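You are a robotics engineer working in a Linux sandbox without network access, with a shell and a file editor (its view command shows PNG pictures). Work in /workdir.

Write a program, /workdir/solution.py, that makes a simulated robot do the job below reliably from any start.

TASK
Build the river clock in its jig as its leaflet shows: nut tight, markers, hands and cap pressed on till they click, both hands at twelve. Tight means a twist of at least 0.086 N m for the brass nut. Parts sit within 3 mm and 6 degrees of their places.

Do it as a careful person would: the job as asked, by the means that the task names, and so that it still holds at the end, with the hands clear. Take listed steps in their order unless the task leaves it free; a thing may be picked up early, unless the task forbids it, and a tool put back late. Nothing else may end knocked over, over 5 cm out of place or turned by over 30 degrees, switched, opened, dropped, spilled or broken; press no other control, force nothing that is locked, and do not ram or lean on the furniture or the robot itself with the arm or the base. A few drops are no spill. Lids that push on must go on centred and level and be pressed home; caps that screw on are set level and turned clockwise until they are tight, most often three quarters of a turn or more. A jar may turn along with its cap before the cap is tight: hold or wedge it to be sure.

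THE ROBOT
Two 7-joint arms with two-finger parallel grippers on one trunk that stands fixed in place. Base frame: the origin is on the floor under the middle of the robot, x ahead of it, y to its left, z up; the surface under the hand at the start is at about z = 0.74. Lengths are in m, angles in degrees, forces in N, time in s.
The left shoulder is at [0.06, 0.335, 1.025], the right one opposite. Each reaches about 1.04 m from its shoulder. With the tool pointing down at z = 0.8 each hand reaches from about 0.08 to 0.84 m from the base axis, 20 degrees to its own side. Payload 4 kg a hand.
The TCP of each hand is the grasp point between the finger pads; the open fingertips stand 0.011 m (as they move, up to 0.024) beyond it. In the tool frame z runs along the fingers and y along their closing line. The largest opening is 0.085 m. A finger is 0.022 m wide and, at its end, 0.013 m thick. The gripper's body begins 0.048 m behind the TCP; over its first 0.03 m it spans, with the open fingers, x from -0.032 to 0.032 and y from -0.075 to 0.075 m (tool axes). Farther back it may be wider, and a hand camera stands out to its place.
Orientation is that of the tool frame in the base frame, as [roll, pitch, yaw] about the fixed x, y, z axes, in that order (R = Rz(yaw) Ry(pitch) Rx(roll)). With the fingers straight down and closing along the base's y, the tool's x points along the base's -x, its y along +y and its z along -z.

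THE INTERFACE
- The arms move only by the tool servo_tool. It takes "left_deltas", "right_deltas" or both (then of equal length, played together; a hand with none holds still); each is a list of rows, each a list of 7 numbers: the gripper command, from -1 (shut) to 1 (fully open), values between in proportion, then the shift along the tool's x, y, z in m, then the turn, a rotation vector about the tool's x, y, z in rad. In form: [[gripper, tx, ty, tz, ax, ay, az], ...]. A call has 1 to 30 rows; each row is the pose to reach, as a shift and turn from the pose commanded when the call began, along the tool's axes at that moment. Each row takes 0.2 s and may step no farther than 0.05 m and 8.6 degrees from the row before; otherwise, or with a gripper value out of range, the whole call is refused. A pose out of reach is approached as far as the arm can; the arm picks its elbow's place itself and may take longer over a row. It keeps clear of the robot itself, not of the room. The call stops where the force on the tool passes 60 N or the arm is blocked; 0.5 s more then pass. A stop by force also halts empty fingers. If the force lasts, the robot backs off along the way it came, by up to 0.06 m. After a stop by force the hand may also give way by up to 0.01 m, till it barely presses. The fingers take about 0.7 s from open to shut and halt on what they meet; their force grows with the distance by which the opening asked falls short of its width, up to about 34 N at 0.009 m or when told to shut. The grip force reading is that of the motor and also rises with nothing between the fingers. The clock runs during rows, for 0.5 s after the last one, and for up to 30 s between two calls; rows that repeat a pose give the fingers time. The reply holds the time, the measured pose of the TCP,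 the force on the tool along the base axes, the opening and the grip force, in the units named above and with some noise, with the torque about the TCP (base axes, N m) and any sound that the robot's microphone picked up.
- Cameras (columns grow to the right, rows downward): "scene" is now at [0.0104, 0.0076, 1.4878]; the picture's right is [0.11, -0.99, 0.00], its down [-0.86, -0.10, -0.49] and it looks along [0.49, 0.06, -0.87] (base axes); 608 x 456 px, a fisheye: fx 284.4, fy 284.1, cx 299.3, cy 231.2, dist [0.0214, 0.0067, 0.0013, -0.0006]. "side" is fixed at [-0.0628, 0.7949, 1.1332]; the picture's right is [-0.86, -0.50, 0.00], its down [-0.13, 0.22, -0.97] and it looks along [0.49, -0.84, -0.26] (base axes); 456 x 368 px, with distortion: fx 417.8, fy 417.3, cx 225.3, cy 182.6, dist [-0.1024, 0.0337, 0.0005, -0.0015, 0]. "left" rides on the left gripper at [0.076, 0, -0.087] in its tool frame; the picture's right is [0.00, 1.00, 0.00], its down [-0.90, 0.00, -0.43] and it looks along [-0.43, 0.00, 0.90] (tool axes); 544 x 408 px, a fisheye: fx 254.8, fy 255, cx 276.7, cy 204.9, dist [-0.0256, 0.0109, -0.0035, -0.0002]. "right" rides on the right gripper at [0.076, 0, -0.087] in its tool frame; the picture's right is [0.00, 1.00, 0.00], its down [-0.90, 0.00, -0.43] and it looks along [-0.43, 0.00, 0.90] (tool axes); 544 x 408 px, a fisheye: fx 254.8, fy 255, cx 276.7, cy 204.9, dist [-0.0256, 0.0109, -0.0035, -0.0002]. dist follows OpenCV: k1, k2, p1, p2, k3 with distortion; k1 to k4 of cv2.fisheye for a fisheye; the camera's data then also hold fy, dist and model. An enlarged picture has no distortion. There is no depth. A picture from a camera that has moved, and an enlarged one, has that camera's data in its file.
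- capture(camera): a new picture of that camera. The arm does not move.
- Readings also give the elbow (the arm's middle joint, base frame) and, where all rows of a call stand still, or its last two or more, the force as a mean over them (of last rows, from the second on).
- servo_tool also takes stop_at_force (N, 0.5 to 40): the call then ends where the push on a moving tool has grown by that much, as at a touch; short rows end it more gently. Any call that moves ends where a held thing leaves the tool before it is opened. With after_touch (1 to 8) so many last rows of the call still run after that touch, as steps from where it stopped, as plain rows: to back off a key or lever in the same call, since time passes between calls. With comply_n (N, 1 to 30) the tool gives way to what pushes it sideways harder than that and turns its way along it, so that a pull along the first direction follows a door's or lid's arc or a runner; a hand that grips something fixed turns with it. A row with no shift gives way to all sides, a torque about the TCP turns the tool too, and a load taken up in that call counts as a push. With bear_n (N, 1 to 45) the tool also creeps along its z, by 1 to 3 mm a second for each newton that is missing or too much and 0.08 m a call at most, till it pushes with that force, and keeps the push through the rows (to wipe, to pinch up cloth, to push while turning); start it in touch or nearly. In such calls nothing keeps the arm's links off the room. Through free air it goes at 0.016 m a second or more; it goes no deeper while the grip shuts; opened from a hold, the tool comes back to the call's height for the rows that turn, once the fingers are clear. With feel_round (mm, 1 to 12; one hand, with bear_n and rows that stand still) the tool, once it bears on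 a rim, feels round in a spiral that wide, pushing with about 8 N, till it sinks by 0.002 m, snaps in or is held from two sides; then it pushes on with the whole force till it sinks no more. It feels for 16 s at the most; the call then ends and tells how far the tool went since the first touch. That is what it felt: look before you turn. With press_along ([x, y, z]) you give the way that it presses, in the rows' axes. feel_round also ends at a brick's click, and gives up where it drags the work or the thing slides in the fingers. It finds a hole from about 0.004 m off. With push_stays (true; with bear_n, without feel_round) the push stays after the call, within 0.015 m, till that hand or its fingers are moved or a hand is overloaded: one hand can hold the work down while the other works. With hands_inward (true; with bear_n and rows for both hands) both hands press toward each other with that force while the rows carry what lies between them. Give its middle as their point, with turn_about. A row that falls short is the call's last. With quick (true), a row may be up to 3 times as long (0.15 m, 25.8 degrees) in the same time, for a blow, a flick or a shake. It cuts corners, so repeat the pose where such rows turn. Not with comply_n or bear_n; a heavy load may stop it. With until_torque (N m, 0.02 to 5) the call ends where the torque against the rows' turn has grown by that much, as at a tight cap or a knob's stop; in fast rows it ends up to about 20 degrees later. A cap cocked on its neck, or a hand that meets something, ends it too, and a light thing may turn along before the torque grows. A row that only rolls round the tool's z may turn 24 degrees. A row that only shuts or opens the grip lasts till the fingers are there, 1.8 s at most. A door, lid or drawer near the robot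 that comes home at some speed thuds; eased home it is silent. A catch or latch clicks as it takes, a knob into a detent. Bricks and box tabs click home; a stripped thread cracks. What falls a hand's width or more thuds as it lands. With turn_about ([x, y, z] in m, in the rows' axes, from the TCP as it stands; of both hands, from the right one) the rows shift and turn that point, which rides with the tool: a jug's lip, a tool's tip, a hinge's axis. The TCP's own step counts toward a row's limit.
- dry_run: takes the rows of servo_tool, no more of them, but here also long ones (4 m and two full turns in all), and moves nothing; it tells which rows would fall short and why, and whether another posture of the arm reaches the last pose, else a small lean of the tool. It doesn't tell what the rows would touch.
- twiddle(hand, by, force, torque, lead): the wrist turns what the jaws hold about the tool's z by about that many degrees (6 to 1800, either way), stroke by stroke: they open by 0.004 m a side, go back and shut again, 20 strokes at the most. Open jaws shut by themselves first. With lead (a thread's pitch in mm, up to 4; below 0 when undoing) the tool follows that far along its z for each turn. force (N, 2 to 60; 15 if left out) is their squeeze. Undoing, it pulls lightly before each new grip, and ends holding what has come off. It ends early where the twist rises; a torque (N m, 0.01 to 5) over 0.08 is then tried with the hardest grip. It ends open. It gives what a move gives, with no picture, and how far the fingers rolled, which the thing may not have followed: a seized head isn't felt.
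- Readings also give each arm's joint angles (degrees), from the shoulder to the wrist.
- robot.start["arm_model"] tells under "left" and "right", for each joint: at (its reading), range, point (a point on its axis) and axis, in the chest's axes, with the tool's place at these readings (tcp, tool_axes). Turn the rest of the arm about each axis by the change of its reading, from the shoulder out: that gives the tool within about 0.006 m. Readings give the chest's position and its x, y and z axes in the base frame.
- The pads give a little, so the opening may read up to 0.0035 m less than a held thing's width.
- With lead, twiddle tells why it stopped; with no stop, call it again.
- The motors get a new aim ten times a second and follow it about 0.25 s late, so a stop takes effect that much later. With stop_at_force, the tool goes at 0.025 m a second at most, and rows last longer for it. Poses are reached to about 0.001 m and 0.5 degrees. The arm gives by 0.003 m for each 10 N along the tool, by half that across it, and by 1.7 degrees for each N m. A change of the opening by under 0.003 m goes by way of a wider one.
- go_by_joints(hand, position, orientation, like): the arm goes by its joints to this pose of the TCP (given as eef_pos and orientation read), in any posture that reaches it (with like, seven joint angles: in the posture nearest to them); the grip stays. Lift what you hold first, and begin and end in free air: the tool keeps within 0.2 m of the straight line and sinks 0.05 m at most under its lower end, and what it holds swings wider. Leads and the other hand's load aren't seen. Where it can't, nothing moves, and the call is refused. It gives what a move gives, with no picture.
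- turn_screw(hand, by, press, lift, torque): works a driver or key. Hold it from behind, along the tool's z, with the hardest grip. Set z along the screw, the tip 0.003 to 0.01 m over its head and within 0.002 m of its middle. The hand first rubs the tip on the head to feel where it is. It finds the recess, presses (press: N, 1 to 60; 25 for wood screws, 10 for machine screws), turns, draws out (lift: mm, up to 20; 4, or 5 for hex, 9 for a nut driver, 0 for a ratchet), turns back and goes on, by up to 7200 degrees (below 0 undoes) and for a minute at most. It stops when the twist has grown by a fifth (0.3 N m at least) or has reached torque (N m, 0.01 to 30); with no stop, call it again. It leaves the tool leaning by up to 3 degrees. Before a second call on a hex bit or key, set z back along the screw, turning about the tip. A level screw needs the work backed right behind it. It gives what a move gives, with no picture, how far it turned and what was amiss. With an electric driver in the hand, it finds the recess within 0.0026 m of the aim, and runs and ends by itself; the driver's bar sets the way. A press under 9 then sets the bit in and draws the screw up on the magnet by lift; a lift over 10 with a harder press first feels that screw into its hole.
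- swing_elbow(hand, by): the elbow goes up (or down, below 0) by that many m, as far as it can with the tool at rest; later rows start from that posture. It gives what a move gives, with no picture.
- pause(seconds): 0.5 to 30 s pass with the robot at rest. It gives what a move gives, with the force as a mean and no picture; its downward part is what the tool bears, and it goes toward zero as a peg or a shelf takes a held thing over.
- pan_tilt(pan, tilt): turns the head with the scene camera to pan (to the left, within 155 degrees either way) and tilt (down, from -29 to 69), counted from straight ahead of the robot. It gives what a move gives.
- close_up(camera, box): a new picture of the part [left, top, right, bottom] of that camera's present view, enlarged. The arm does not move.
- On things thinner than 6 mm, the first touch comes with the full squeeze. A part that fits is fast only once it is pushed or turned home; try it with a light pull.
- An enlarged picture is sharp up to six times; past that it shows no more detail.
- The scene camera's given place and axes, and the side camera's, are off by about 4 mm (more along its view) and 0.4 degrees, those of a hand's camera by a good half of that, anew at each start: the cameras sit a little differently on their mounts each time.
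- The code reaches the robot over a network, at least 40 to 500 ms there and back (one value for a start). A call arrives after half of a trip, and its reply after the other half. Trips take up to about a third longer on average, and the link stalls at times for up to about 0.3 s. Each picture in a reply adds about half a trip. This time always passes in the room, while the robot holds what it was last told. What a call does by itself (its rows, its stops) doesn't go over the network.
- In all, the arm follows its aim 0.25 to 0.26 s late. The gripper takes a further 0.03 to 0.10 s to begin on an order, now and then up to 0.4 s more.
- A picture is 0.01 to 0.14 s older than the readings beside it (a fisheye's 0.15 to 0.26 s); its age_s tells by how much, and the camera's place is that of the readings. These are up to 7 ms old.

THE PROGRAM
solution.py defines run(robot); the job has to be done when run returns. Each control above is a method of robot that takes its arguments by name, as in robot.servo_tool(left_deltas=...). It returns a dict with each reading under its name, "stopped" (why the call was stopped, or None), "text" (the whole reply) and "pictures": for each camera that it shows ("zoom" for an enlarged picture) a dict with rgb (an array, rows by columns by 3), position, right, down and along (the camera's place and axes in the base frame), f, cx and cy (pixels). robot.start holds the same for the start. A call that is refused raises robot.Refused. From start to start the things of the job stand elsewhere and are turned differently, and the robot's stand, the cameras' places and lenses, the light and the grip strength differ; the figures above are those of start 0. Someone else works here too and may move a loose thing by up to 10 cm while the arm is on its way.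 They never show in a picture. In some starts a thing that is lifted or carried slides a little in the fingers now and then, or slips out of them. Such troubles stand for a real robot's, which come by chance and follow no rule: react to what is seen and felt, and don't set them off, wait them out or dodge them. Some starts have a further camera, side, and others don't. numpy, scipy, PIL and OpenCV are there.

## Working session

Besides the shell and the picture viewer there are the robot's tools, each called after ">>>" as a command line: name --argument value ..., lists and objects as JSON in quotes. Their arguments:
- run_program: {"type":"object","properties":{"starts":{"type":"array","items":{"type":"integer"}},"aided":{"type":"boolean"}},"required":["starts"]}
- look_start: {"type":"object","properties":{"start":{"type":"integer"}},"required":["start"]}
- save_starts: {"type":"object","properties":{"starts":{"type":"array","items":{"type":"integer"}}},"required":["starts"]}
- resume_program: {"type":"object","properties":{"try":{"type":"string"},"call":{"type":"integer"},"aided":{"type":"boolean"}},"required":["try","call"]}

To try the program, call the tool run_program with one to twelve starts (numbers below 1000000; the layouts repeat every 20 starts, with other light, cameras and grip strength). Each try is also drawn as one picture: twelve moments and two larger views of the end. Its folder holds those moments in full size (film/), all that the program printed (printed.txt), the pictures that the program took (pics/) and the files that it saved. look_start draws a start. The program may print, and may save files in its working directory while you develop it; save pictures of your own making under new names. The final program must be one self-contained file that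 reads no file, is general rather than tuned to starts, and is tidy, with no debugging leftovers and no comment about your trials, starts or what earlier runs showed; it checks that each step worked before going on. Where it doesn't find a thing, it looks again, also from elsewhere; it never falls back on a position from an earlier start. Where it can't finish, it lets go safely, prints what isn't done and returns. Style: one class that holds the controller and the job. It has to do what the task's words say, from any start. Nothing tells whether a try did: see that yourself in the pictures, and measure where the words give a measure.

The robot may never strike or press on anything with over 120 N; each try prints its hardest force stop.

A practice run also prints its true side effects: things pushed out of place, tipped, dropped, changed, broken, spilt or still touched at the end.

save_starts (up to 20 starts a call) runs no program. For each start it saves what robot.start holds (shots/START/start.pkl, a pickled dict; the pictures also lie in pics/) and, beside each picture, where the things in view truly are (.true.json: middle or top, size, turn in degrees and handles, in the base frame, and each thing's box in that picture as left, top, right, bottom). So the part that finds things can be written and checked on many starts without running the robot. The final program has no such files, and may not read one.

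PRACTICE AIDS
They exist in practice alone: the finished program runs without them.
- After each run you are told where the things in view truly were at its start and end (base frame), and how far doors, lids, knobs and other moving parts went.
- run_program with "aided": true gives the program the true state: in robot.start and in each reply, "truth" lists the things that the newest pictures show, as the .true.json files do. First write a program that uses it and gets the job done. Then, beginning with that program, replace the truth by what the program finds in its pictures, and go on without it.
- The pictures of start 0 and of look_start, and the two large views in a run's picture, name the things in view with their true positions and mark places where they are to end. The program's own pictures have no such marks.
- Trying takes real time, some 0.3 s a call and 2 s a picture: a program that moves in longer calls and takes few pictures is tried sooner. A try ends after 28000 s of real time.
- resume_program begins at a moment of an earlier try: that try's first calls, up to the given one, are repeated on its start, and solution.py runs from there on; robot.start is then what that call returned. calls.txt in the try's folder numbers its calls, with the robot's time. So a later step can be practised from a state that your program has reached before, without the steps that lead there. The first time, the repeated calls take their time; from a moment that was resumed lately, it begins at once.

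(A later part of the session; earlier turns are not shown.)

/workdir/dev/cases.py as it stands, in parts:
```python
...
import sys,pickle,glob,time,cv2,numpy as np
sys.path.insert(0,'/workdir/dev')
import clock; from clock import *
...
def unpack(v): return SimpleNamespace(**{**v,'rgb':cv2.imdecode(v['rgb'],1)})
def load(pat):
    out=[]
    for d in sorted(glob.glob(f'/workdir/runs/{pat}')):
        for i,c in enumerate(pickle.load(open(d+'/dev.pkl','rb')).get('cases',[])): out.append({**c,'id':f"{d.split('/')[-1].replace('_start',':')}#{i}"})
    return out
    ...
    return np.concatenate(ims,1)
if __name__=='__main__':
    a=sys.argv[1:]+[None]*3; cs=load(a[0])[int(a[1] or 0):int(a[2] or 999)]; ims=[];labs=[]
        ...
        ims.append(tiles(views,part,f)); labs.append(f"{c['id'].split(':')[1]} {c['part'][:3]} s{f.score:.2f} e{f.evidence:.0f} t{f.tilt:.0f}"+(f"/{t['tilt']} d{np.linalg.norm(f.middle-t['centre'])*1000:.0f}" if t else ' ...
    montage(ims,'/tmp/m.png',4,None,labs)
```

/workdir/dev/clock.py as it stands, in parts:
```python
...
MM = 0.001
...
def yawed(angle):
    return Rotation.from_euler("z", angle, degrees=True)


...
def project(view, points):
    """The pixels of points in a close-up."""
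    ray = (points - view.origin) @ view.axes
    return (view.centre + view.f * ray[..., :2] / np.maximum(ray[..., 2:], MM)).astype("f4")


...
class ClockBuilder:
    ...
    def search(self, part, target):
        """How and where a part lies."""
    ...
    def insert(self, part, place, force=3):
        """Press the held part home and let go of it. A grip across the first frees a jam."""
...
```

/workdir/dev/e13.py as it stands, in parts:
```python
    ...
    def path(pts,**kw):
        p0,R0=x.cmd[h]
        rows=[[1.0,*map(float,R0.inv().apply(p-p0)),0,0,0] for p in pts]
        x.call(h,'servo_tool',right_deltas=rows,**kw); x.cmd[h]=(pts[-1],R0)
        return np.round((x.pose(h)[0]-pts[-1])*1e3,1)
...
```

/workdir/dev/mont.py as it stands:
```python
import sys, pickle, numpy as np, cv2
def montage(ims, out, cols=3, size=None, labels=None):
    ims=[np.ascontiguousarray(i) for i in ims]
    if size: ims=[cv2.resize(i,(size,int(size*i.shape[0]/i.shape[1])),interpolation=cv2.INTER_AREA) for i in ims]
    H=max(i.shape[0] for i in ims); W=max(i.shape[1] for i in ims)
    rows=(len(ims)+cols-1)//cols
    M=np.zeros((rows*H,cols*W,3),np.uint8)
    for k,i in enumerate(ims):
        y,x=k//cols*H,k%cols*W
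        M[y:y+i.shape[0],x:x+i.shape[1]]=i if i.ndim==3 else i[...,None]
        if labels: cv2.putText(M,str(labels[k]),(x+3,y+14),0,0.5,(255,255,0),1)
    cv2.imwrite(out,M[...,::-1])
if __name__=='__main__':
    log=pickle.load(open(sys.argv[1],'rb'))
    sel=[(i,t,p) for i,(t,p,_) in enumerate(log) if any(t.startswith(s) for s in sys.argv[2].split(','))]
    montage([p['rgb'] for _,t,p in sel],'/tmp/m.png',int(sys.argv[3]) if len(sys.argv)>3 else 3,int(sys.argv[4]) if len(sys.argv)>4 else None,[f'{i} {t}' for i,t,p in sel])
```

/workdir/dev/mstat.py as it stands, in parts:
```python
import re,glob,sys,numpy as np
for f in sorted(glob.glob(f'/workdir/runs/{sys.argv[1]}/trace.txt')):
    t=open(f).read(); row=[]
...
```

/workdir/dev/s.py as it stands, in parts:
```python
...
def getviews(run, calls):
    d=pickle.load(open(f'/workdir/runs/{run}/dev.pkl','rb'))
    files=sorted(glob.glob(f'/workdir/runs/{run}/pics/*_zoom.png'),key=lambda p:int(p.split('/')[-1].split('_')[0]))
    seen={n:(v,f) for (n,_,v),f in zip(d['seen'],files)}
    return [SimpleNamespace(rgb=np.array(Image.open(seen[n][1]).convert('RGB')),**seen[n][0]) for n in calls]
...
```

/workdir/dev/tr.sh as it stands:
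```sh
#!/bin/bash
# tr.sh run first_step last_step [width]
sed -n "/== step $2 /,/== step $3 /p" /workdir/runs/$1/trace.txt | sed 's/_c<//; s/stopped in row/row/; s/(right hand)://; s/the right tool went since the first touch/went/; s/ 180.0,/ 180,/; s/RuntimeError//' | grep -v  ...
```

>>> run_program --starts '[81,88,113,116,102,105,107,110]'

```text
start 81: the program ran to its end; ended at 138 s after 77 calls; force stops 0; side effects: none; picture: runs/053_start81/film.png
truly, at the start (base frame, m): clock movement middle [0.38, 0.267, 0.772], turned -82.0 degrees; river dial middle [0.55, 0.301, 0.799], turned -70.0 degrees; rubber washer middle [0.624, -0.129, 0.757], turned -92.0 degrees; steel washer middle [0.56, -0.127, 0.757], turned -92.0 degrees; brass hour marker middle [0.353, -0.059, 0.755], turned -86.0 degrees; maple hour marker middle [0.356, -0.097, 0.755], turned -86.0 degrees; maple hour marker middle [0.359, -0.135, 0.755], turned -86.0 degrees; brass hour marker middle [0.362, -0.173, 0.755], turned -86.0 degrees; maple hour marker middle [0.365, -0.211, 0.755], turned -86.0 degrees; maple hour marker middle [0.367, -0.249, 0.755], turned -86.0 degrees; brass hour marker middle [0.395, -0.056, 0.755], turned -86.0 degrees; maple hour marker middle [0.398, -0.094, 0.755], turned -86.0 degrees; maple hour marker middle [0.401, -0.132, 0.755], turned -86.0 degrees; brass hour marker middle [0.404, -0.17, 0.755], turned -86.0 degrees; maple hour marker middle [0.406, -0.208, 0.755], turned -86.0 degrees; maple hour marker middle [0.409, -0.245, 0.755], turned -86.0 degrees
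truly, at the end (base frame, m): clock movement middle [0.464, 0.069, 0.821], turned -90.0 degrees; river dial middle [0.55, 0.301, 0.799], turned -70.0 degrees; rubber washer middle [0.624, -0.129, 0.757], turned -92.0 degrees; steel washer middle [0.56, -0.127, 0.757], turned -92.0 degrees; brass hour marker middle [0.353, -0.059, 0.755], turned -86.0 degrees; maple hour marker middle [0.356, -0.097, 0.755], turned -86.0 degrees; maple hour marker middle [0.359, -0.135, 0.755], turned -86.0 degrees; brass hour marker middle [0.362, -0.173, 0.755], turned -86.0 degrees; maple hour marker middle [0.365, -0.211, 0.755], turned -86.0 degrees; maple hour marker middle [0.367, -0.249, 0.755], turned -86.0 degrees; brass hour marker middle [0.395, -0.056, 0.755], turned -86.0 degrees; maple hour marker middle [0.398, -0.094, 0.755], turned -86.0 degrees; maple hour marker middle [0.401, -0.132, 0.755], turned -86.0 degrees; brass hour marker middle [0.404, -0.17, 0.755], turned -86.0 degrees; maple hour marker middle [0.406, -0.208, 0.755], turned -86.0 degrees; maple hour marker middle [0.409, -0.245, 0.755], turned -86.0 degrees
topple: the left arm: out of reach
The clock is built.
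t 137.3 calls 77

start 88: the program ran to its end; ended at 411 s after 191 calls; force stops 0; side effects: none; picture: runs/053_start88/film.png
truly, at the start (base frame, m): clock movement middle [0.359, 0.274, 0.772], turned -77.0 degrees; river dial middle [0.534, 0.338, 0.799], turned -65.0 degrees; rubber washer middle [0.632, -0.119, 0.757], turned -93.0 degrees; steel washer middle [0.568, -0.115, 0.757], turned -93.0 degrees; brass hour marker middle [0.403, -0.109, 0.755], turned -99.0 degrees; maple hour marker middle [0.398, -0.147, 0.755], turned -99.0 degrees; maple hour marker middle [0.392, -0.184, 0.755], turned -99.0 degrees; brass hour marker middle [0.386, -0.222, 0.755], turned -99.0 degrees; maple hour marker middle [0.38, -0.259, 0.755], turned -99.0 degrees; maple hour marker middle [0.374, -0.297, 0.755], turned -99.0 degrees; brass hour marker middle [0.445, -0.116, 0.755], turned -99.0 degrees; maple hour marker middle [0.439, -0.153, 0.755], turned -99.0 degrees; maple hour marker middle [0.433, -0.191, 0.755], turned -99.0 degrees; brass hour marker middle [0.427, -0.228, 0.755], turned -99.0 degrees; maple hour marker middle [0.422, -0.266, 0.755], turned -99.0 degrees; maple hour marker middle [0.416, -0.303, 0.755], turned -99.0 degrees
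truly, at the end (base frame, m): clock movement middle [0.358, 0.269, 0.772], turned 90.0 degrees; river dial middle [0.486, 0.36, 0.788], turned -66.0 degrees; rubber washer middle [0.632, -0.119, 0.757], turned -93.0 degrees; steel washer middle [0.568, -0.115, 0.757], turned -93.0 degrees; brass hour marker middle [0.403, -0.109, 0.755], turned -99.0 degrees; maple hour marker middle [0.398, -0.147, 0.755], turned -99.0 degrees; maple hour marker middle [0.392, -0.184, 0.755], turned -99.0 degrees; brass hour marker middle [0.386, -0.222, 0.755], turned -99.0 degrees; maple hour marker middle [0.38, -0.259, 0.755], turned -99.0 degrees; maple hour marker middle [0.374, -0.297, 0.755], turned -99.0 degrees; brass hour marker middle [0.445, -0.116, 0.755], turned -99.0 degrees; maple hour marker middle [0.439, -0.153, 0.755], turned -99.0 degrees; maple hour marker middle [0.433, -0.191, 0.755], turned -99.0 degrees; brass hour marker middle [0.427, -0.228, 0.755], turned -99.0 degrees; maple hour marker middle [0.422, -0.266, 0.755], turned -99.0 degrees; maple hour marker middle [0.416, -0.303, 0.755], turned -99.0 degrees
movement: it isn't to be seen
movement: it isn't to be seen
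Not done: movement, movement check
t 411.4 calls 191

start 113: the program ran to its end; ended at 1953 s after 967 calls; force stops 0; side effects: none; picture: runs/053_start113/film.png
truly, at the start (base frame, m): clock movement middle [0.378, 0.235, 0.772], turned -112.0 degrees; river dial middle [0.557, 0.276, 0.799], turned -65.0 degrees; rubber washer middle [0.592, -0.092, 0.757], turned -82.0 degrees; steel washer middle [0.528, -0.1, 0.757], turned -82.0 degrees; brass hour marker middle [0.406, -0.098, 0.755], turned -97.0 degrees; maple hour marker middle [0.402, -0.135, 0.755], turned -97.0 degrees; maple hour marker middle [0.397, -0.173, 0.755], turned -97.0 degrees; brass hour marker middle [0.392, -0.211, 0.755], turned -97.0 degrees; maple hour marker middle [0.387, -0.249, 0.755], turned -97.0 degrees; maple hour marker middle [0.383, -0.286, 0.755], turned -97.0 degrees; brass hour marker middle [0.448, -0.103, 0.755], turned -97.0 degrees; maple hour marker middle [0.443, -0.141, 0.755], turned -97.0 degrees; maple hour marker middle [0.438, -0.178, 0.755], turned -97.0 degrees; brass hour marker middle [0.434, -0.216, 0.755], turned -97.0 degrees; maple hour marker middle [0.429, -0.254, 0.755], turned -97.0 degrees; maple hour marker middle [0.424, -0.291, 0.755], turned -97.0 degrees
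truly, at the end (base frame, m): clock movement middle [0.465, 0.07, 0.821], turned -90.0 degrees; river dial middle [0.471, 0.07, 0.817], turned -89.0 degrees; rubber washer middle [0.465, 0.071, 0.806], turned -115.0 degrees; steel washer middle [0.465, 0.071, 0.827], turned -113.0 degrees; brass hour marker middle [0.402, 0.069, 0.824], turned -99.0 degrees; maple hour marker middle [0.41, 0.101, 0.824], turned -101.0 degrees; maple hour marker middle [0.498, 0.017, 0.824], turned -99.0 degrees; brass hour marker middle [0.528, 0.072, 0.824], turned -99.0 degrees; maple hour marker middle [0.412, 0.038, 0.824], turned 55.0 degrees; maple hour marker middle [0.519, 0.103, 0.824], turned -97.0 degrees; brass hour marker middle [0.467, 0.007, 0.824], turned 98.0 degrees; maple hour marker middle [0.433, 0.124, 0.824], turned -98.0 degrees; maple hour marker middle [0.521, 0.04, 0.824], turned 69.0 degrees; brass hour marker middle [0.464, 0.133, 0.824], turned -81.0 degrees; maple hour marker middle [0.496, 0.126, 0.825], turned -101.0 degrees; maple hour marker middle [0.435, 0.015, 0.824], turned -100.0 degrees
marker 12: forced drop
marker 3: the right arm: stopped in row 10 (right hand): the held thing left the tool; the commanded pose is now the measured one
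marker 3: it won't stand up
marker 9: forced drop
marker 5: forced drop
marker 1: forced drop
hour hand: forced drop
minute hand: forced drop
cap: forced drop
The clock is built.
t 1953.5 calls 967

start 116: the program ran to its end; ended at 2708 s after 1042 calls; force stops 0; side effects: none; picture: runs/053_start116/film.png
truly, at the start (base frame, m): clock movement middle [0.387, 0.275, 0.772], turned -66.0 degrees; river dial middle [0.551, 0.352, 0.799], turned -69.0 degrees; rubber washer middle [0.589, -0.083, 0.757], turned -85.0 degrees; steel washer middle [0.525, -0.089, 0.757], turned -85.0 degrees; brass hour marker middle [0.402, -0.118, 0.755], turned -103.0 degrees; maple hour marker middle [0.393, -0.155, 0.755], turned -103.0 degrees; maple hour marker middle [0.384, -0.192, 0.755], turned -103.0 degrees; brass hour marker middle [0.375, -0.229, 0.755], turned -103.0 degrees; maple hour marker middle [0.367, -0.266, 0.755], turned -103.0 degrees; maple hour marker middle [0.358, -0.303, 0.755], turned -103.0 degrees; brass hour marker middle [0.443, -0.128, 0.755], turned -103.0 degrees; maple hour marker middle [0.434, -0.165, 0.755], turned -103.0 degrees; maple hour marker middle [0.425, -0.202, 0.755], turned -103.0 degrees; brass hour marker middle [0.416, -0.239, 0.755], turned -103.0 degrees; maple hour marker middle [0.407, -0.276, 0.755], turned -103.0 degrees; maple hour marker middle [0.399, -0.313, 0.755], turned -103.0 degrees
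truly, at the end (base frame, m): clock movement middle [0.465, 0.07, 0.821], turned -90.0 degrees; river dial middle [0.47, 0.069, 0.817], turned -90.0 degrees; rubber washer middle [0.465, 0.07, 0.806], turned -117.0 degrees; steel washer middle [0.464, 0.07, 0.827], turned -111.0 degrees; brass hour marker middle [0.464, 0.006, 0.824], turned -104.0 degrees; maple hour marker middle [0.519, 0.038, 0.824], turned -99.0 degrees; maple hour marker middle [0.496, 0.015, 0.824], turned -104.0 degrees; brass hour marker middle [0.401, 0.069, 0.824], turned -104.0 degrees; maple hour marker middle [0.41, 0.101, 0.824], turned -105.0 degrees; maple hour marker middle [0.519, 0.101, 0.824], turned -103.0 degrees; brass hour marker middle [0.527, 0.069, 0.824], turned 62.0 degrees; maple hour marker middle [0.496, 0.124, 0.824], turned -104.0 degrees; maple hour marker middle [0.41, 0.038, 0.824], turned 170.0 degrees; brass hour marker middle [0.464, 0.132, 0.824], turned -72.0 degrees; maple hour marker middle [0.433, 0.015, 0.824], turned -103.0 degrees; maple hour marker middle [0.433, 0.124, 0.824], turned -106.0 degrees
marker 12: forced drop
marker 9: forced drop
marker 5: forced drop
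marker 5: it isn't to be seen
marker 5: it isn't to be seen
marker 5: it isn't to be seen
marker 1: forced drop
hour hand: forced drop
minute hand: test time is over
minute hand: test time is over
minute hand: test time is over
minute hand: test time is over
minute hand: test time is over
minute hand: test time is over
minute hand: test time is over
minute hand: test time is over
minute hand: test time is over
Not done: minute hand, cap, hand check
t 2707.6 calls 1042

start 102: the program ran to its end; ended at 2837 s after 1128 calls; force stops 0; side effects: none; picture: runs/053_start102/film.png
truly, at the start (base frame, m): clock movement middle [0.388, 0.263, 0.772], turned -76.0 degrees; river dial middle [0.599, 0.29, 0.799], turned -100.0 degrees; rubber washer middle [0.554, -0.144, 0.757], turned -60.0 degrees; steel washer middle [0.499, -0.176, 0.757], turned -60.0 degrees; brass hour marker middle [0.36, -0.106, 0.755], turned -85.0 degrees; maple hour marker middle [0.364, -0.143, 0.755], turned -85.0 degrees; maple hour marker middle [0.367, -0.181, 0.755], turned -85.0 degrees; brass hour marker middle [0.37, -0.219, 0.755], turned -85.0 degrees; maple hour marker middle [0.374, -0.257, 0.755], turned -85.0 degrees; maple hour marker middle [0.377, -0.295, 0.755], turned -85.0 degrees; brass hour marker middle [0.402, -0.102, 0.755], turned -85.0 degrees; maple hour marker middle [0.405, -0.14, 0.755], turned -85.0 degrees; maple hour marker middle [0.409, -0.177, 0.755], turned -85.0 degrees; brass hour marker middle [0.412, -0.215, 0.755], turned -85.0 degrees; maple hour marker middle [0.416, -0.253, 0.755], turned -85.0 degrees; maple hour marker middle [0.419, -0.291, 0.755], turned -85.0 degrees
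truly, at the end (base frame, m): clock movement middle [0.466, 0.071, 0.821], turned -90.0 degrees; river dial middle [0.471, 0.071, 0.817], turned -89.0 degrees; rubber washer middle [0.465, 0.071, 0.806], turned -93.0 degrees; steel washer middle [0.465, 0.071, 0.827], turned -89.0 degrees; brass hour marker middle [0.529, 0.072, 0.824], turned 162.0 degrees; maple hour marker middle [0.435, 0.016, 0.824], turned -83.0 degrees; maple hour marker middle [0.41, 0.101, 0.824], turned -79.0 degrees; brass hour marker middle [0.403, 0.07, 0.824], turned -82.0 degrees; maple hour marker middle [0.498, 0.017, 0.824], turned -81.0 degrees; maple hour marker middle [0.433, 0.125, 0.824], turned -82.0 degrees; brass hour marker middle [0.467, 0.008, 0.824], turned -84.0 degrees; maple hour marker middle [0.412, 0.038, 0.824], turned -144.0 degrees; maple hour marker middle [0.496, 0.126, 0.824], turned -83.0 degrees; brass hour marker middle [0.464, 0.134, 0.824], turned -54.0 degrees; maple hour marker middle [0.521, 0.041, 0.824], turned -156.0 degrees; maple hour marker middle [0.519, 0.104, 0.824], turned -83.0 degrees
marker 12: forced drop
marker 9: forced drop
marker 5: forced drop
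marker 1: forced drop
marker 1: it won't stand up
hour hand: forced drop
minute hand: forced drop
minute hand: the fingers missed it
cap: forced drop
cap: it isn't in its place
hand check: test time is over
hand check: test time is over
hand check: test time is over
hand check: test time is over
hand check: test time is over
hand check: test time is over
hand check: test time is over
hand check: test time is over
hand check: test time is over
Not done: hand check
t 2837.1 calls 1128

start 105: the program ran to its end; ended at 2206 s after 968 calls; force stops 0; side effects: none; picture: runs/053_start105/film.png
truly, at the start (base frame, m): clock movement middle [0.377, 0.261, 0.772], turned -109.0 degrees; river dial middle [0.549, 0.27, 0.799], turned -120.0 degrees; rubber washer middle [0.672, -0.15, 0.757], turned -113.0 degrees; steel washer middle [0.613, -0.126, 0.757], turned -113.0 degrees; brass hour marker middle [0.348, -0.092, 0.755], turned -77.0 degrees; maple hour marker middle [0.356, -0.129, 0.755], turned -77.0 degrees; maple hour marker middle [0.364, -0.167, 0.755], turned -77.0 degrees; brass hour marker middle [0.373, -0.204, 0.755], turned -77.0 degrees; maple hour marker middle [0.381, -0.241, 0.755], turned -77.0 degrees; maple hour marker middle [0.389, -0.278, 0.755], turned -77.0 degrees; brass hour marker middle [0.388, -0.083, 0.755], turned -77.0 degrees; maple hour marker middle [0.397, -0.12, 0.755], turned -77.0 degrees; maple hour marker middle [0.405, -0.157, 0.755], turned -77.0 degrees; brass hour marker middle [0.414, -0.194, 0.755], turned -77.0 degrees; maple hour marker middle [0.422, -0.231, 0.755], turned -77.0 degrees; maple hour marker middle [0.43, -0.268, 0.755], turned -77.0 degrees
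truly, at the end (base frame, m): clock movement middle [0.465, 0.07, 0.821], turned -90.0 degrees; river dial middle [0.47, 0.07, 0.817], turned -89.0 degrees; rubber washer middle [0.465, 0.07, 0.806], turned -149.0 degrees; steel washer middle [0.465, 0.07, 0.827], turned -149.0 degrees; brass hour marker middle [0.528, 0.07, 0.824], turned -20.0 degrees; maple hour marker middle [0.52, 0.039, 0.824], turned 113.0 degrees; maple hour marker middle [0.519, 0.102, 0.824], turned -76.0 degrees; brass hour marker middle [0.402, 0.069, 0.824], turned -76.0 degrees; maple hour marker middle [0.41, 0.1, 0.824], turned -77.0 degrees; maple hour marker middle [0.434, 0.014, 0.824], turned -77.0 degrees; brass hour marker middle [0.465, 0.006, 0.824], turned -78.0 degrees; maple hour marker middle [0.495, 0.124, 0.824], turned -77.0 degrees; maple hour marker middle [0.432, 0.124, 0.824], turned -76.0 degrees; brass hour marker middle [0.464, 0.132, 0.824], turned -69.0 degrees; maple hour marker middle [0.41, 0.037, 0.824], turned -173.0 degrees; maple hour marker middle [0.497, 0.015, 0.824], turned -77.0 degrees
marker 12: forced drop
marker 9: forced drop
marker 5: forced drop
marker 1: forced drop
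hour hand: forced drop
minute hand: forced drop
cap: forced drop
The clock is built.
t 2205.6 calls 968

start 107: the program ran to its end; ended at 424 s after 198 calls; force stops 0; side effects: none; picture: runs/053_start107/film.png
truly, at the start (base frame, m): clock movement middle [0.373, 0.248, 0.772], turned -78.0 degrees; river dial middle [0.552, 0.374, 0.799], turned -110.0 degrees; rubber washer middle [0.643, -0.115, 0.757], turned -101.0 degrees; steel washer middle [0.58, -0.103, 0.757], turned -101.0 degrees; brass hour marker middle [0.406, -0.086, 0.755], turned -99.0 degrees; maple hour marker middle [0.401, -0.124, 0.755], turned -99.0 degrees; maple hour marker middle [0.395, -0.161, 0.755], turned -99.0 degrees; brass hour marker middle [0.389, -0.199, 0.755], turned -99.0 degrees; maple hour marker middle [0.384, -0.236, 0.755], turned -99.0 degrees; maple hour marker middle [0.378, -0.274, 0.755], turned -99.0 degrees; brass hour marker middle [0.448, -0.092, 0.755], turned -99.0 degrees; maple hour marker middle [0.442, -0.13, 0.755], turned -99.0 degrees; maple hour marker middle [0.436, -0.168, 0.755], turned -99.0 degrees; brass hour marker middle [0.431, -0.205, 0.755], turned -99.0 degrees; maple hour marker middle [0.425, -0.243, 0.755], turned -99.0 degrees; maple hour marker middle [0.419, -0.28, 0.755], turned -99.0 degrees
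truly, at the end (base frame, m): clock movement middle [0.466, 0.071, 0.822], turned -90.0 degrees; river dial middle [0.471, 0.074, 0.822], turned -60.0 degrees; rubber washer middle [0.466, 0.071, 0.807], turned -129.0 degrees; steel washer middle [0.58, -0.103, 0.757], turned -101.0 degrees; brass hour marker middle [0.406, -0.086, 0.755], turned -99.0 degrees; maple hour marker middle [0.401, -0.124, 0.755], turned -99.0 degrees; maple hour marker middle [0.395, -0.161, 0.755], turned -99.0 degrees; brass hour marker middle [0.389, -0.199, 0.755], turned -99.0 degrees; maple hour marker middle [0.384, -0.236, 0.755], turned -99.0 degrees; maple hour marker middle [0.378, -0.274, 0.755], turned -99.0 degrees; brass hour marker middle [0.448, -0.092, 0.755], turned -99.0 degrees; maple hour marker middle [0.442, -0.13, 0.755], turned -99.0 degrees; maple hour marker middle [0.436, -0.168, 0.755], turned -99.0 degrees; brass hour marker middle [0.431, -0.205, 0.755], turned -99.0 degrees; maple hour marker middle [0.425, -0.243, 0.755], turned -99.0 degrees; maple hour marker middle [0.419, -0.28, 0.755], turned -99.0 degrees
dial: row 1 steps farther than a row can; nothing moved
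dial: row 1 steps farther than a row can; nothing moved
dial: row 1 steps farther than a row can; nothing moved
dial: row 1 steps farther than a row can; nothing moved
dial check: the dial doesn't sit right in the jig
dial check: the dial doesn't sit right in the jig
dial check: the dial doesn't sit right in the jig
dial check: the dial doesn't sit right in the jig
dial check: the dial doesn't sit right in the jig
dial check: the dial doesn't sit right in the jig
dial check: the dial doesn't sit right in the jig
dial check: the dial doesn't sit right in the jig
dial check: the dial doesn't sit right in the jig
Not done: dial check, steel washer, nut, dial check, marker 12, marker 3, marker 6, marker 9, marker 4, marker 5, marker 7, marker 8, marker 10, marker 11, marker 1, marker 2, dial check, hour hand, minute hand, cap, hand check
t 424.3 calls 198

start 110: the program ran to its end; ended at 2821 s after 1262 calls; force stops 0; side effects: none; picture: runs/053_start110/film.png
truly, at the start (base frame, m): clock movement middle [0.375, 0.248, 0.772], turned -102.0 degrees; river dial middle [0.556, 0.268, 0.799], turned -55.0 degrees; rubber washer middle [0.681, -0.099, 0.757], turned -90.0 degrees; steel washer middle [0.617, -0.099, 0.757], turned -90.0 degrees; brass hour marker middle [0.401, -0.085, 0.755], turned -96.0 degrees; maple hour marker middle [0.397, -0.122, 0.755], turned -96.0 degrees; maple hour marker middle [0.393, -0.16, 0.755], turned -96.0 degrees; brass hour marker middle [0.389, -0.198, 0.755], turned -96.0 degrees; maple hour marker middle [0.385, -0.236, 0.755], turned -96.0 degrees; maple hour marker middle [0.381, -0.274, 0.755], turned -96.0 degrees; brass hour marker middle [0.442, -0.089, 0.755], turned -96.0 degrees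; maple hour marker middle [0.438, -0.127, 0.755], turned -96.0 degrees; maple hour marker middle [0.434, -0.165, 0.755], turned -96.0 degrees; brass hour marker middle [0.431, -0.202, 0.755], turned -96.0 degrees; maple hour marker middle [0.427, -0.24, 0.755], turned -96.0 degrees; maple hour marker middle [0.423, -0.278, 0.755], turned -96.0 degrees
truly, at the end (base frame, m): clock movement middle [0.464, 0.071, 0.821], turned -90.0 degrees; river dial middle [0.47, 0.07, 0.817], turned -89.0 degrees; rubber washer middle [0.465, 0.07, 0.806], turned -122.0 degrees; steel washer middle [0.465, 0.071, 0.827], turned -113.0 degrees; brass hour marker middle [0.463, 0.133, 0.824], turned -34.0 degrees; maple hour marker middle [0.432, 0.124, 0.824], turned -98.0 degrees; maple hour marker middle [0.497, 0.017, 0.824], turned -96.0 degrees; brass hour marker middle [0.466, 0.007, 0.824], turned -97.0 degrees; maple hour marker middle [0.411, 0.038, 0.824], turned -84.0 degrees; maple hour marker middle [0.41, 0.101, 0.824], turned -98.0 degrees; brass hour marker middle [0.402, 0.069, 0.824], turned -98.0 degrees; maple hour marker middle [0.495, 0.126, 0.824], turned -98.0 degrees; maple hour marker middle [0.519, 0.103, 0.824], turned -98.0 degrees; brass hour marker middle [0.528, 0.072, 0.824], turned -172.0 degrees; maple hour marker middle [0.52, 0.04, 0.824], turned 66.0 degrees; maple hour marker middle [0.434, 0.015, 0.824], turned -98.0 degrees
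marker 12: forced drop
marker 9: forced drop
marker 5: forced drop
marker 1: forced drop
marker 1: the fingers missed it
marker 1: the right arm: stopped in row 20 (right hand): the held thing left the tool; the commanded pose is now the measured one
hour hand: forced drop
minute hand: forced drop
cap: forced drop
cap: it isn't to be seen
cap: it isn't to be seen
cap: it isn't to be seen
cap: it isn't to be seen
cap: it isn't to be seen
cap: test time is over
cap: test time is over
cap: test time is over
Not done: cap, hand check
t 2820.4 calls 1262
```

```bash
cd /workdir; dev/tr.sh 053_start107 4 5 210
```

```text
== step 4 dial after call 59
    FIT#14 fit_dial<spot_dial score 0.31 at [551.4 378.7 808.0] yaw 0.0 d [-0.7 4.9 0.0] 0.0
    FIT#15 fit_dial<spot_dial score 0.33 at [550.2 379.2 808.0] yaw 130.0 d [-1.2 0.5 0.0] 130.0
63 t109.8 settle<travel l [550.2 455.3 937.8] 180.1,0.1,-90.1 F[-0.4 -0.8 0.9] op34.9
    FIT#16 fit_dial<fetch_dial score 0.25 at [547.5 375.8 808.0] yaw 0.0 d [-2.6 -3.4 0.0] 0.0
    FIT#17 fit_dial<fetch_dial score 0.37 at [547.5 376.1 808.0] yaw 160.3 d [0.0 0.2 0.0] 160.3
65 t116.7 settle<fetch_dial l [448.3 318.2 933.3] 180.3,-21.9,30.2 F[-0.9 0.0 0.1] op34.9
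!!  dial Refused('row 1 steps farther than a row can; nothing moved')
    FIT#18 fit_dial<spot_dial score 0.31 at [551.4 378.7 808.0] yaw 0.0 d [-0.7 4.9 0.0] 0.0
    FIT#19 fit_dial<spot_dial score 0.33 at [550.2 379.2 808.0] yaw 130.0 d [-1.2 0.5 0.0] 130.0
72 t134.1 settle<travel l [550.2 454.7 937.2] 179.9,0.0,-90.0 F[0.4 -1.1 -0.4] op34.9
    FIT#20 fit_dial<fetch_dial score 0.24 at [547.4 375.4 808.0] yaw 0.0 d [-2.8 -3.8 0.0] 0.0
    FIT#21 fit_dial<fetch_dial score 0.37 at [546.9 375.4 808.0] yaw 160.3 d [-0.5 0.0 0.0] 160.3
74 t140.9 settle<fetch_dial l [446.7 317.4 932.1] 180.1,-22.2,30.2 F[-0.1 -0.3 -0.7] op34.9
!!  dial Refused('row 1 steps farther than a row can; nothing moved')
    FIT#22 fit_dial<spot_dial score 0.31 at [551.4 378.7 808.0] yaw 0.0 d [-0.7 4.9 0.0] 0.0
    FIT#23 fit_dial<spot_dial score 0.33 at [550.2 379.2 808.0] yaw 130.0 d [-1.2 0.5 0.0] 130.0
81 t158.8 settle<travel l [550.3 456.2 938.0] 179.9,0.1,-89.9 F[0.5 0.9 0.2] op34.9
    FIT#24 fit_dial<fetch_dial score 0.24 at [547.9 376.0 808.0] yaw 0.0 d [-2.2 -3.2 0.0] 0.0
    FIT#25 fit_dial<fetch_dial score 0.36 at [547.9 376.0 808.0] yaw 160.3 d [0.0 0.0 0.0] 160.3
83 t165.6 settle<fetch_dial l [448.1 317.5 933.8] 180,-22.2,30.3 F[0.2 -0.3 0.1] op34.9
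!!  dial Refused('row 1 steps farther than a row can; nothing moved')
    FIT#26 fit_dial<spot_dial score 0.31 at [551.4 378.7 808.0] yaw 0.0 d [-0.7 4.9 0.0] 0.0
    FIT#27 fit_dial<spot_dial score 0.33 at [550.2 379.2 808.0] yaw 130.0 d [-1.2 0.5 0.0] 130.0
90 t182.7 settle<travel l [550.4 456.6 937.7] 179.8,-0.2,-90.1 F[-0.6 -0.1 0.9] op34.9
    FIT#28 fit_dial<fetch_dial score 0.23 at [547.0 376.9 808.0] yaw 0.0 d [-3.2 -2.3 0.0] 0.0
    FIT#29 fit_dial<fetch_dial score 0.36 at [546.7 376.9 808.0] yaw 160.1 d [-0.2 0.0 0.0] 160.1
92 t189.6 settle<fetch_dial l [447.8 319.3 931.5] 179.6,-22.1,30.1 F[0.2 -0.9 0.0] op34.9
!!  dial Refused('row 1 steps farther than a row can; nothing moved')
    FIT#30 fit_dial<spot_dial score 0.31 at [551.4 378.7 808.0] yaw 0.0 d [-0.7 4.9 0.0] 0.0
    FIT#31 fit_dial<spot_dial score 0.33 at [550.2 379.2 808.0] yaw 130.0 d [-1.2 0.5 0.0] 130.0
99 t208.1 settle<travel l [550.3 455.6 938.5] 180,0.1,-90.0 F[1.2 0.2 -0.4] op34.9
    FIT#32 fit_dial<fetch_dial score 0.23 at [547.2 375.6 808.0] yaw 0.0 d [-3.0 -3.6 0.0] 0.0
    FIT#33 fit_dial<fetch_dial score 0.29 at [547.2 375.6 808.0] yaw -49.7 d [0.0 0.0 0.0] -49.7
101 t212.1 settle<fetch_dial l [576.2 486.0 931.9] 180,-22.3,-104.6 F[-0.4 -0.3 -0.2] op34.9
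103 t219.3 carry_by<fetch_dial l [576.8 486.7 846.6] 180,-22.3,-104.6 F[-0.1 0.1 -0.6] op34.9 | r [518.1 261.9 846.1] F[-0.1 -0.1 0.4]
    FIT#34 see_dial<fetch_dial score 0.36 at [545.3 376.0 806.9] yaw -49.4 d [-1.9 0.4 -1.1] 0.2
    FIT#35 see_dial<fetch_dial score 0.36 at [545.3 376.0 806.9] yaw -49.4 d [0.0 0.0 0.0] 0.0
105 t224.3 carry_by<fetch_dial l [576.6 487.9 800.6] 180,-22.3,-104.6 F[0.5 -0.1 -0.1] op34.9 | r [519.0 262.9 801.8] F[-1.2 -0.5 0.9]
106 t226.7 carry_by<fetch_dial l [574.0 477.3 802.0] 180.1,-22.1,-104.7 F[-0.1 1.5 -0.7] op34.9 | r [521.8 275.3 800.9] F[0.1 -0.6 0.1]
107 t228.3 carry_by<squeeze l [571.9 475.3 800.1] 180.1,-21.8,-104.7 F[1.8 5.9 -1.7] op34.9 | r [521.1 274.1 799.3] F[-2.4 -5.5 0.7]
108 t229.9 carry_by<squeeze l [573.3 476.0 802.9] 180.3,-21.4,-104.4 F[3.9 10.4 -0.6] op34.9 | r [522.9 275.4 797.2] F[-3.7 -10.0 0.2]
109 t234.9 carry_by<carry_dial l [572.7 474.2 880.2] 180.1,-21.5,-104.1 F[3.4 11.0 -1.6] op35.5 | r [521.4 275.5 874.7] F[-4.4 -10.3 -1.4]
110 t241.6 carry_by<carry_dial l [424.8 194.2 877.4] 179.9,-21.6,-60.7 F[-3.6 8.4 -2.6] op35.1 | r [523.9 14.6 878.8] F[3.6 -8.6 -1.9]
111 t243.4 carry_by<carry_dial l [407.2 152.7 877.1] 179.6,-21.7,-55.1 F[-4.7 6.8 -2.0] op35.1 | r [523.9 -15.8 879.6] F[4.3 -7.7 -1.5]
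    FIT#36 see_dial<carry_dial score 0.23 at [463.9 67.6 885.2] yaw -0.8 d [-0.4 -3.4 -0.8] -0.5
    FIT#37 see_dial<carry_dial score 0.23 at [463.9 67.8 885.2] yaw -1.0 d [0.0 0.3 0.0] -0.2
113 t247.3 carry_by<align_dial l [405.1 154.7 877.2] 179.5,-21.4,-54.5 F[-4.7 7.1 -1.3] op35.1 | r [524.4 -12.7 879.7] F[5.2 -7.5 -1.6]
    FIT#38 see_dial<align_dial score 0.21 at [464.3 69.8 884.9] yaw 0.1 d [0.0 -1.1 -0.4] 0.5
    FIT#39 see_dial<align_dial score 0.22 at [464.0 69.8 884.9] yaw -0.0 d [-0.2 0.0 0.0] -0.2
115 t249.9 carry_by<align_dial l [406.4 156.5 877.5] 179.6,-21.3,-54.7 F[-6.3 8.0 -1.3] op35.1 | r [524.5 -11.4 879.9] F[6.0 -8.1 -2.5]
    FIT#40 see_dial<align_dial score 0.22 at [463.9 71.7 885.2] yaw -0.6 d [-0.4 0.8 0.4] -0.2
    FIT#41 see_dial<align_dial score 0.22 at [463.9 71.7 885.2] yaw -0.6 d [0.0 0.0 0.0] 0.0
117 t255.2 carry_by<lower_dial l [406.9 156.1 851.2] 179.6,-21.4,-54.6 F[-4.9 6.9 -1.9] op35.1 | r [524.6 -11.5 852.3] F[4.7 -7.2 -1.3]
118 t261.8 sway_down<lower_dial l [407.2 157.8 838.0] 179.7,-21.3,-54.6 F[-4.9 6.6 -1.6] op35.1 | r [524.0 -9.8 839.5] F[4.4 -6.9 -0.8]
    FIT#42 see_dial<lower_dial score 0.20 at [465.6 72.8 843.7] yaw 2.0 d [1.7 1.1 -8.8] 2.6
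    FIT#43 see_dial<lower_dial score 0.20 at [465.6 72.8 843.7] yaw 2.0 d [0.0 0.0 0.0] 0.0
120 t264.7 carry_by<lower_dial l [408.4 156.5 838.8] 179.5,-21.4,-54.7 F[-4.3 6.1 -1.8] op35.1 | r [526.3 -10.4 841.8] F[4.6 -7.7 -0.5]
121 t267.7 sway_down<lower_dial l [407.9 157.1 829.7] 179.6,-21.7,-54.7 F[-5.1 6.5 -1.5] op35.1 | r [525.8 -10.0 831.0] F[3.7 -7.3 -2.1]
    FIT#44 see_dial<lower_dial score 0.19 at [467.5 72.8 834.4] yaw 2.0 d [1.9 0.0 -3.8] 0.0
    FIT#45 see_dial<lower_dial score 0.19 at [467.5 72.8 834.4] yaw 1.9 d [0.0 0.0 0.0] -0.2
123 t272.0 sway_down<lower_dial l [409.2 155.6 819.5] 179.8,-21.6,-54.8 F[-3.6 4.9 -0.3] op35.1 | r [524.4 -9.5 821.5] F[3.7 -4.7 -0.9]
    FIT#46 see_dial<lower_dial score 0.15 at [465.6 69.5 827.3] yaw 3.5 d [-1.9 -3.4 -1.9] 1.7
    FIT#47 see_dial<lower_dial score 0.15 at [465.6 69.5 827.3] yaw 3.7 d [0.0 0.0 0.0] 0.2
125 t277.3 carry_by<unclasp l [398.7 172.3 819.1] 179.9,-21.9,-55.1 F[-0.9 -0.7 0.1] op35.1 | r [534.0 -22.5 819.9] F[0.1 0.9 -0.2]
126 t281.3 carry_by<unclasp l [399.4 172.3 933.2] 179.9,-21.9,-55.1 F[-0.5 0.5 0.3] op35.1 | r [534.0 -22.8 933.2] F[-0.4 -0.1 -0.5]
== step 5 dial check after call 129
```

View /workdir/runs/053_start107/film.png

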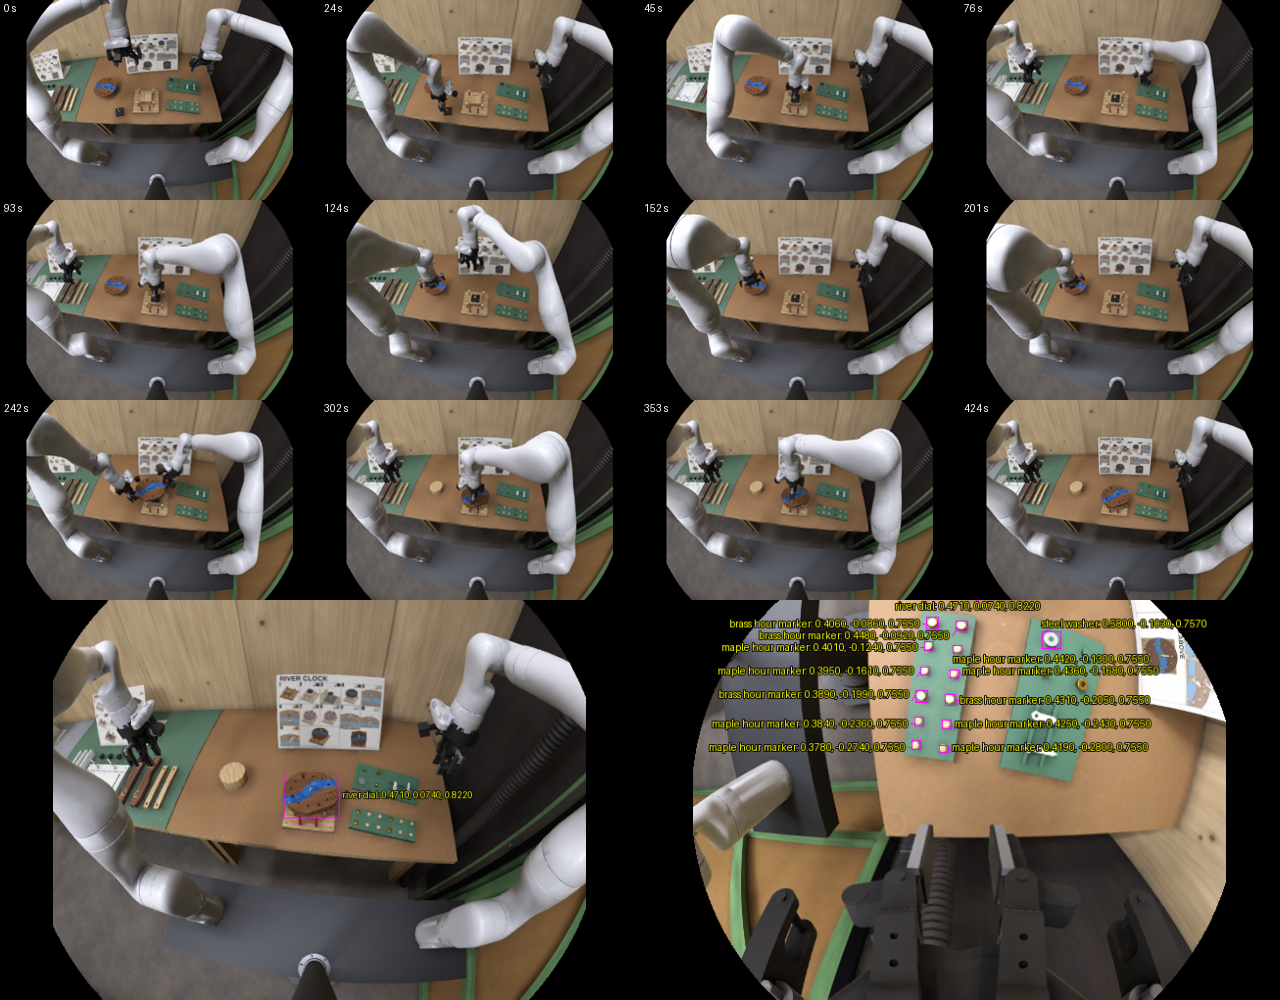

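```bash
cd /workdir; cat > /tmp/riv.py <<'E'
import sys,re,os; sys.path.insert(0,'/workdir/dev')
from cases import *
def zooms(d): return sorted(glob.glob(d+'/pics/*_zoom.png'),key=lambda s:int(s.split('/')[-1].split('_')[0]))
def dial_views(pats):
    for pat in pats:
      for d in sorted(glob.glob('/workdir/runs/'+pat)):
        try: D=pickle.load(open(d+'/dev.pkl','rb')); L=open(d+'/trace.txt').read()
        except Exception: continue
        m=re.search(r'fit_dial<fetch_dial score (0\.\d+) at \[([^\]]*)\] yaw (\S+) d \S+ \S+ \S+ \S+\n(?!    FIT)',L)
        z=zooms(d)
        if not m or len(z)!=len(D['seen']): continue
        ks=[k for k,s in enumerate(D['seen']) if s[1]=='dial' and 'tcp' in s[2]]
        v=SimpleNamespace(**D['seen'][ks[0]][2]); v.rgb=cv2.imread(z[ks[0]])[...,::-1].copy()
        yield d.split('/')[-1],v,np.r_[[float(x)/1000 for x in m.group(2).split()],float(m.group(3))],float(m.group(1))
def rect(v,pose,n=100,step=MM):
    y,x=np.mgrid[n:-n-1:-1,n:-n-1:-1]*step
    p=yawed(pose[3]).apply(np.stack([y,x,0*x],-1).reshape(-1,3)).reshape(*x.shape,3)+pose[:3]
    return cv2.remap(v.rgb,project(v,p),None,cv2.INTER_LINEAR)
if __name__=='__main__':
    ims=[];data=[]
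    for name,v,pose,s in dial_views(['053_*','052_*','050_*','049_*','047_*']):
        data.append((name,{**vars(v),'rgb':cv2.imencode('.jpg',v.rgb,[1,95])[1]},pose,s))
        im=rect(v,pose).copy(); cv2.putText(im,f"{name[1:3]}:{name[9:]} {s} {pose[3]:.0f}",(2,12),0,0.45,(255,255,0),1); ims.append(im)
    pickle.dump(data,open('/tmp/dials.pkl','wb')); print(len(ims)); ims=ims[:32]
    while len(ims)%8: ims.append(ims[0]*0)
    cv2.imwrite('/tmp/m.png',np.vstack([np.hstack(ims[i:i+8]) for i in range(0,len(ims),8)])[...,::-1])
E
python3 /tmp/riv.py
```

```text
38
```

View /tmp/m.png

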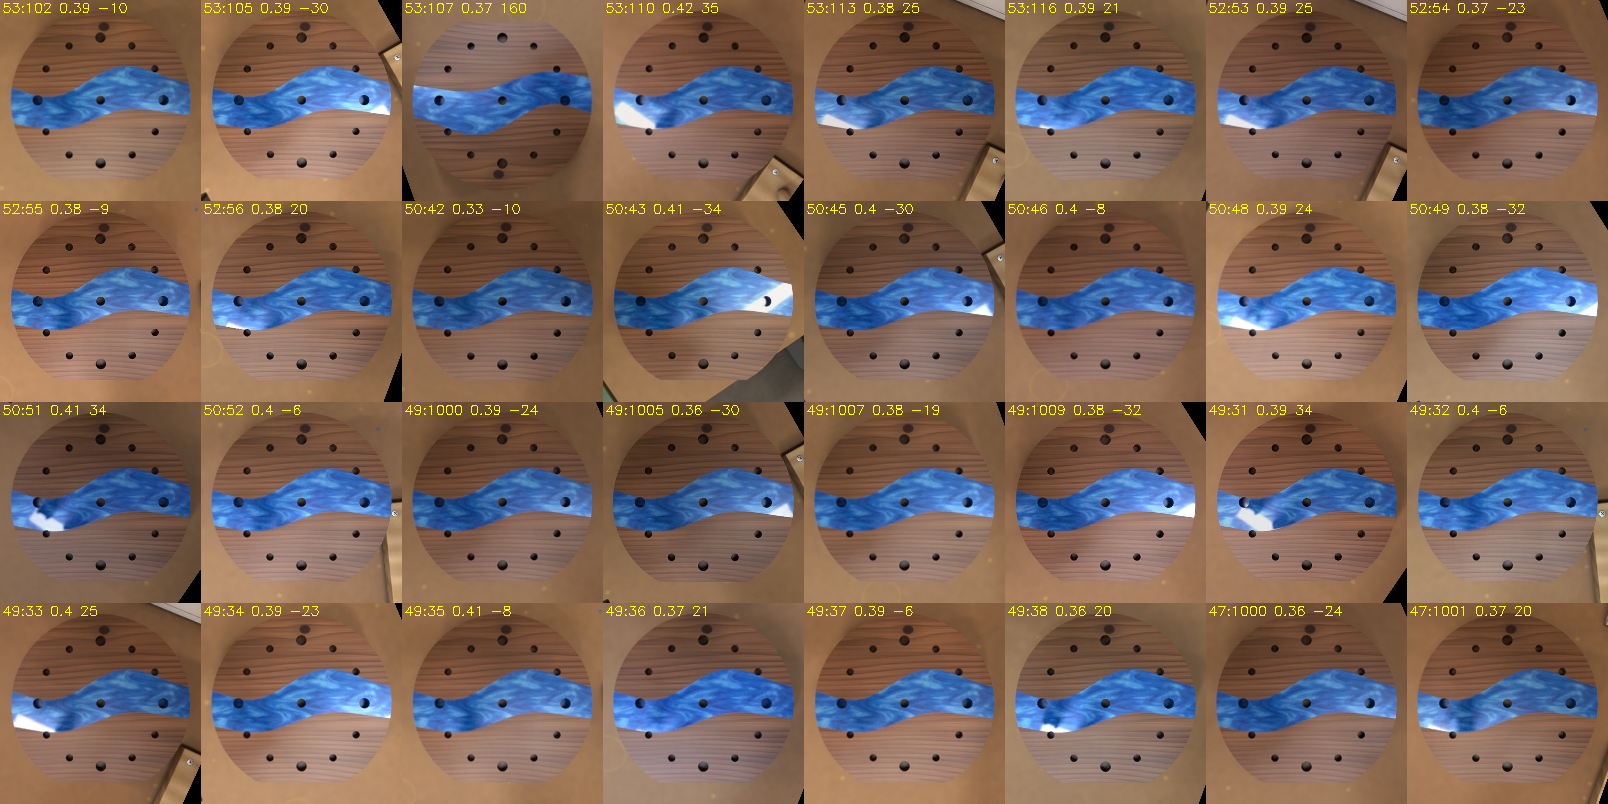

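```bash
cd /workdir; cat > /tmp/riv2.py <<'E'
import sys; sys.path.insert(0,'/tmp')
from riv import *
data=pickle.load(open('/tmp/dials.pkl','rb')); ms=[]
for name,v,pose,s in data:
    if abs(pose[3])>90: continue
    im=rect(unpack(v),pose,400,0.25*MM).astype(float); ms.append((im[...,2]-im[...,0])/(im[...,2]+im[...,0]))
m=np.median(ms,0); ys=np.arange(-84,85,12); out=[]
for y in ys:
    col=m[:,400-4*y-2:400-4*y+3].mean(1); xs=(400-np.arange(801))/4
    k=np.where(col>0.06)[0]; out.append((xs[k[0]],xs[k[-1]]))
out=np.array(out); print(ys); print(out.T); print('mid',out.mean(1)); print('half',(out[:,0]-out[:,1])/2)
E
python3 /tmp/riv2.py
```

```text
[-84 -72 -60 -48 -36 -24 -12   0  12  24  36  48  60  72  84]
[[ 18.    21.5   26.    30.5   33.75  34.5   32.    26.75  19.75  12.5
    7.     4.     4.     7.25  11.25]
 [-14.5  -12.75 -11.25  -9.75  -9.    -9.75 -12.25 -16.5  -21.   -25.5
  -28.   -28.75 -27.75 -26.   -23.75]]
mid [  1.75    4.375   7.375  10.375  12.375  12.375   9.875   5.125  -0.625
  -6.5   -10.5   -12.375 -11.875  -9.375  -6.25 ]
half [16.25  17.125 18.625 20.125 21.375 22.125 22.125 21.625 20.375 19.
 17.5   16.375 15.875 16.625 17.5  ]/tmp/riv2.py:6: RuntimeWarning: invalid value encountered in divide
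  im=rect(unpack(v),pose,400,0.25*MM).astype(float); ms.append((im[...,2]-im[...,0])/(im[...,2]+im[...,0]))
```

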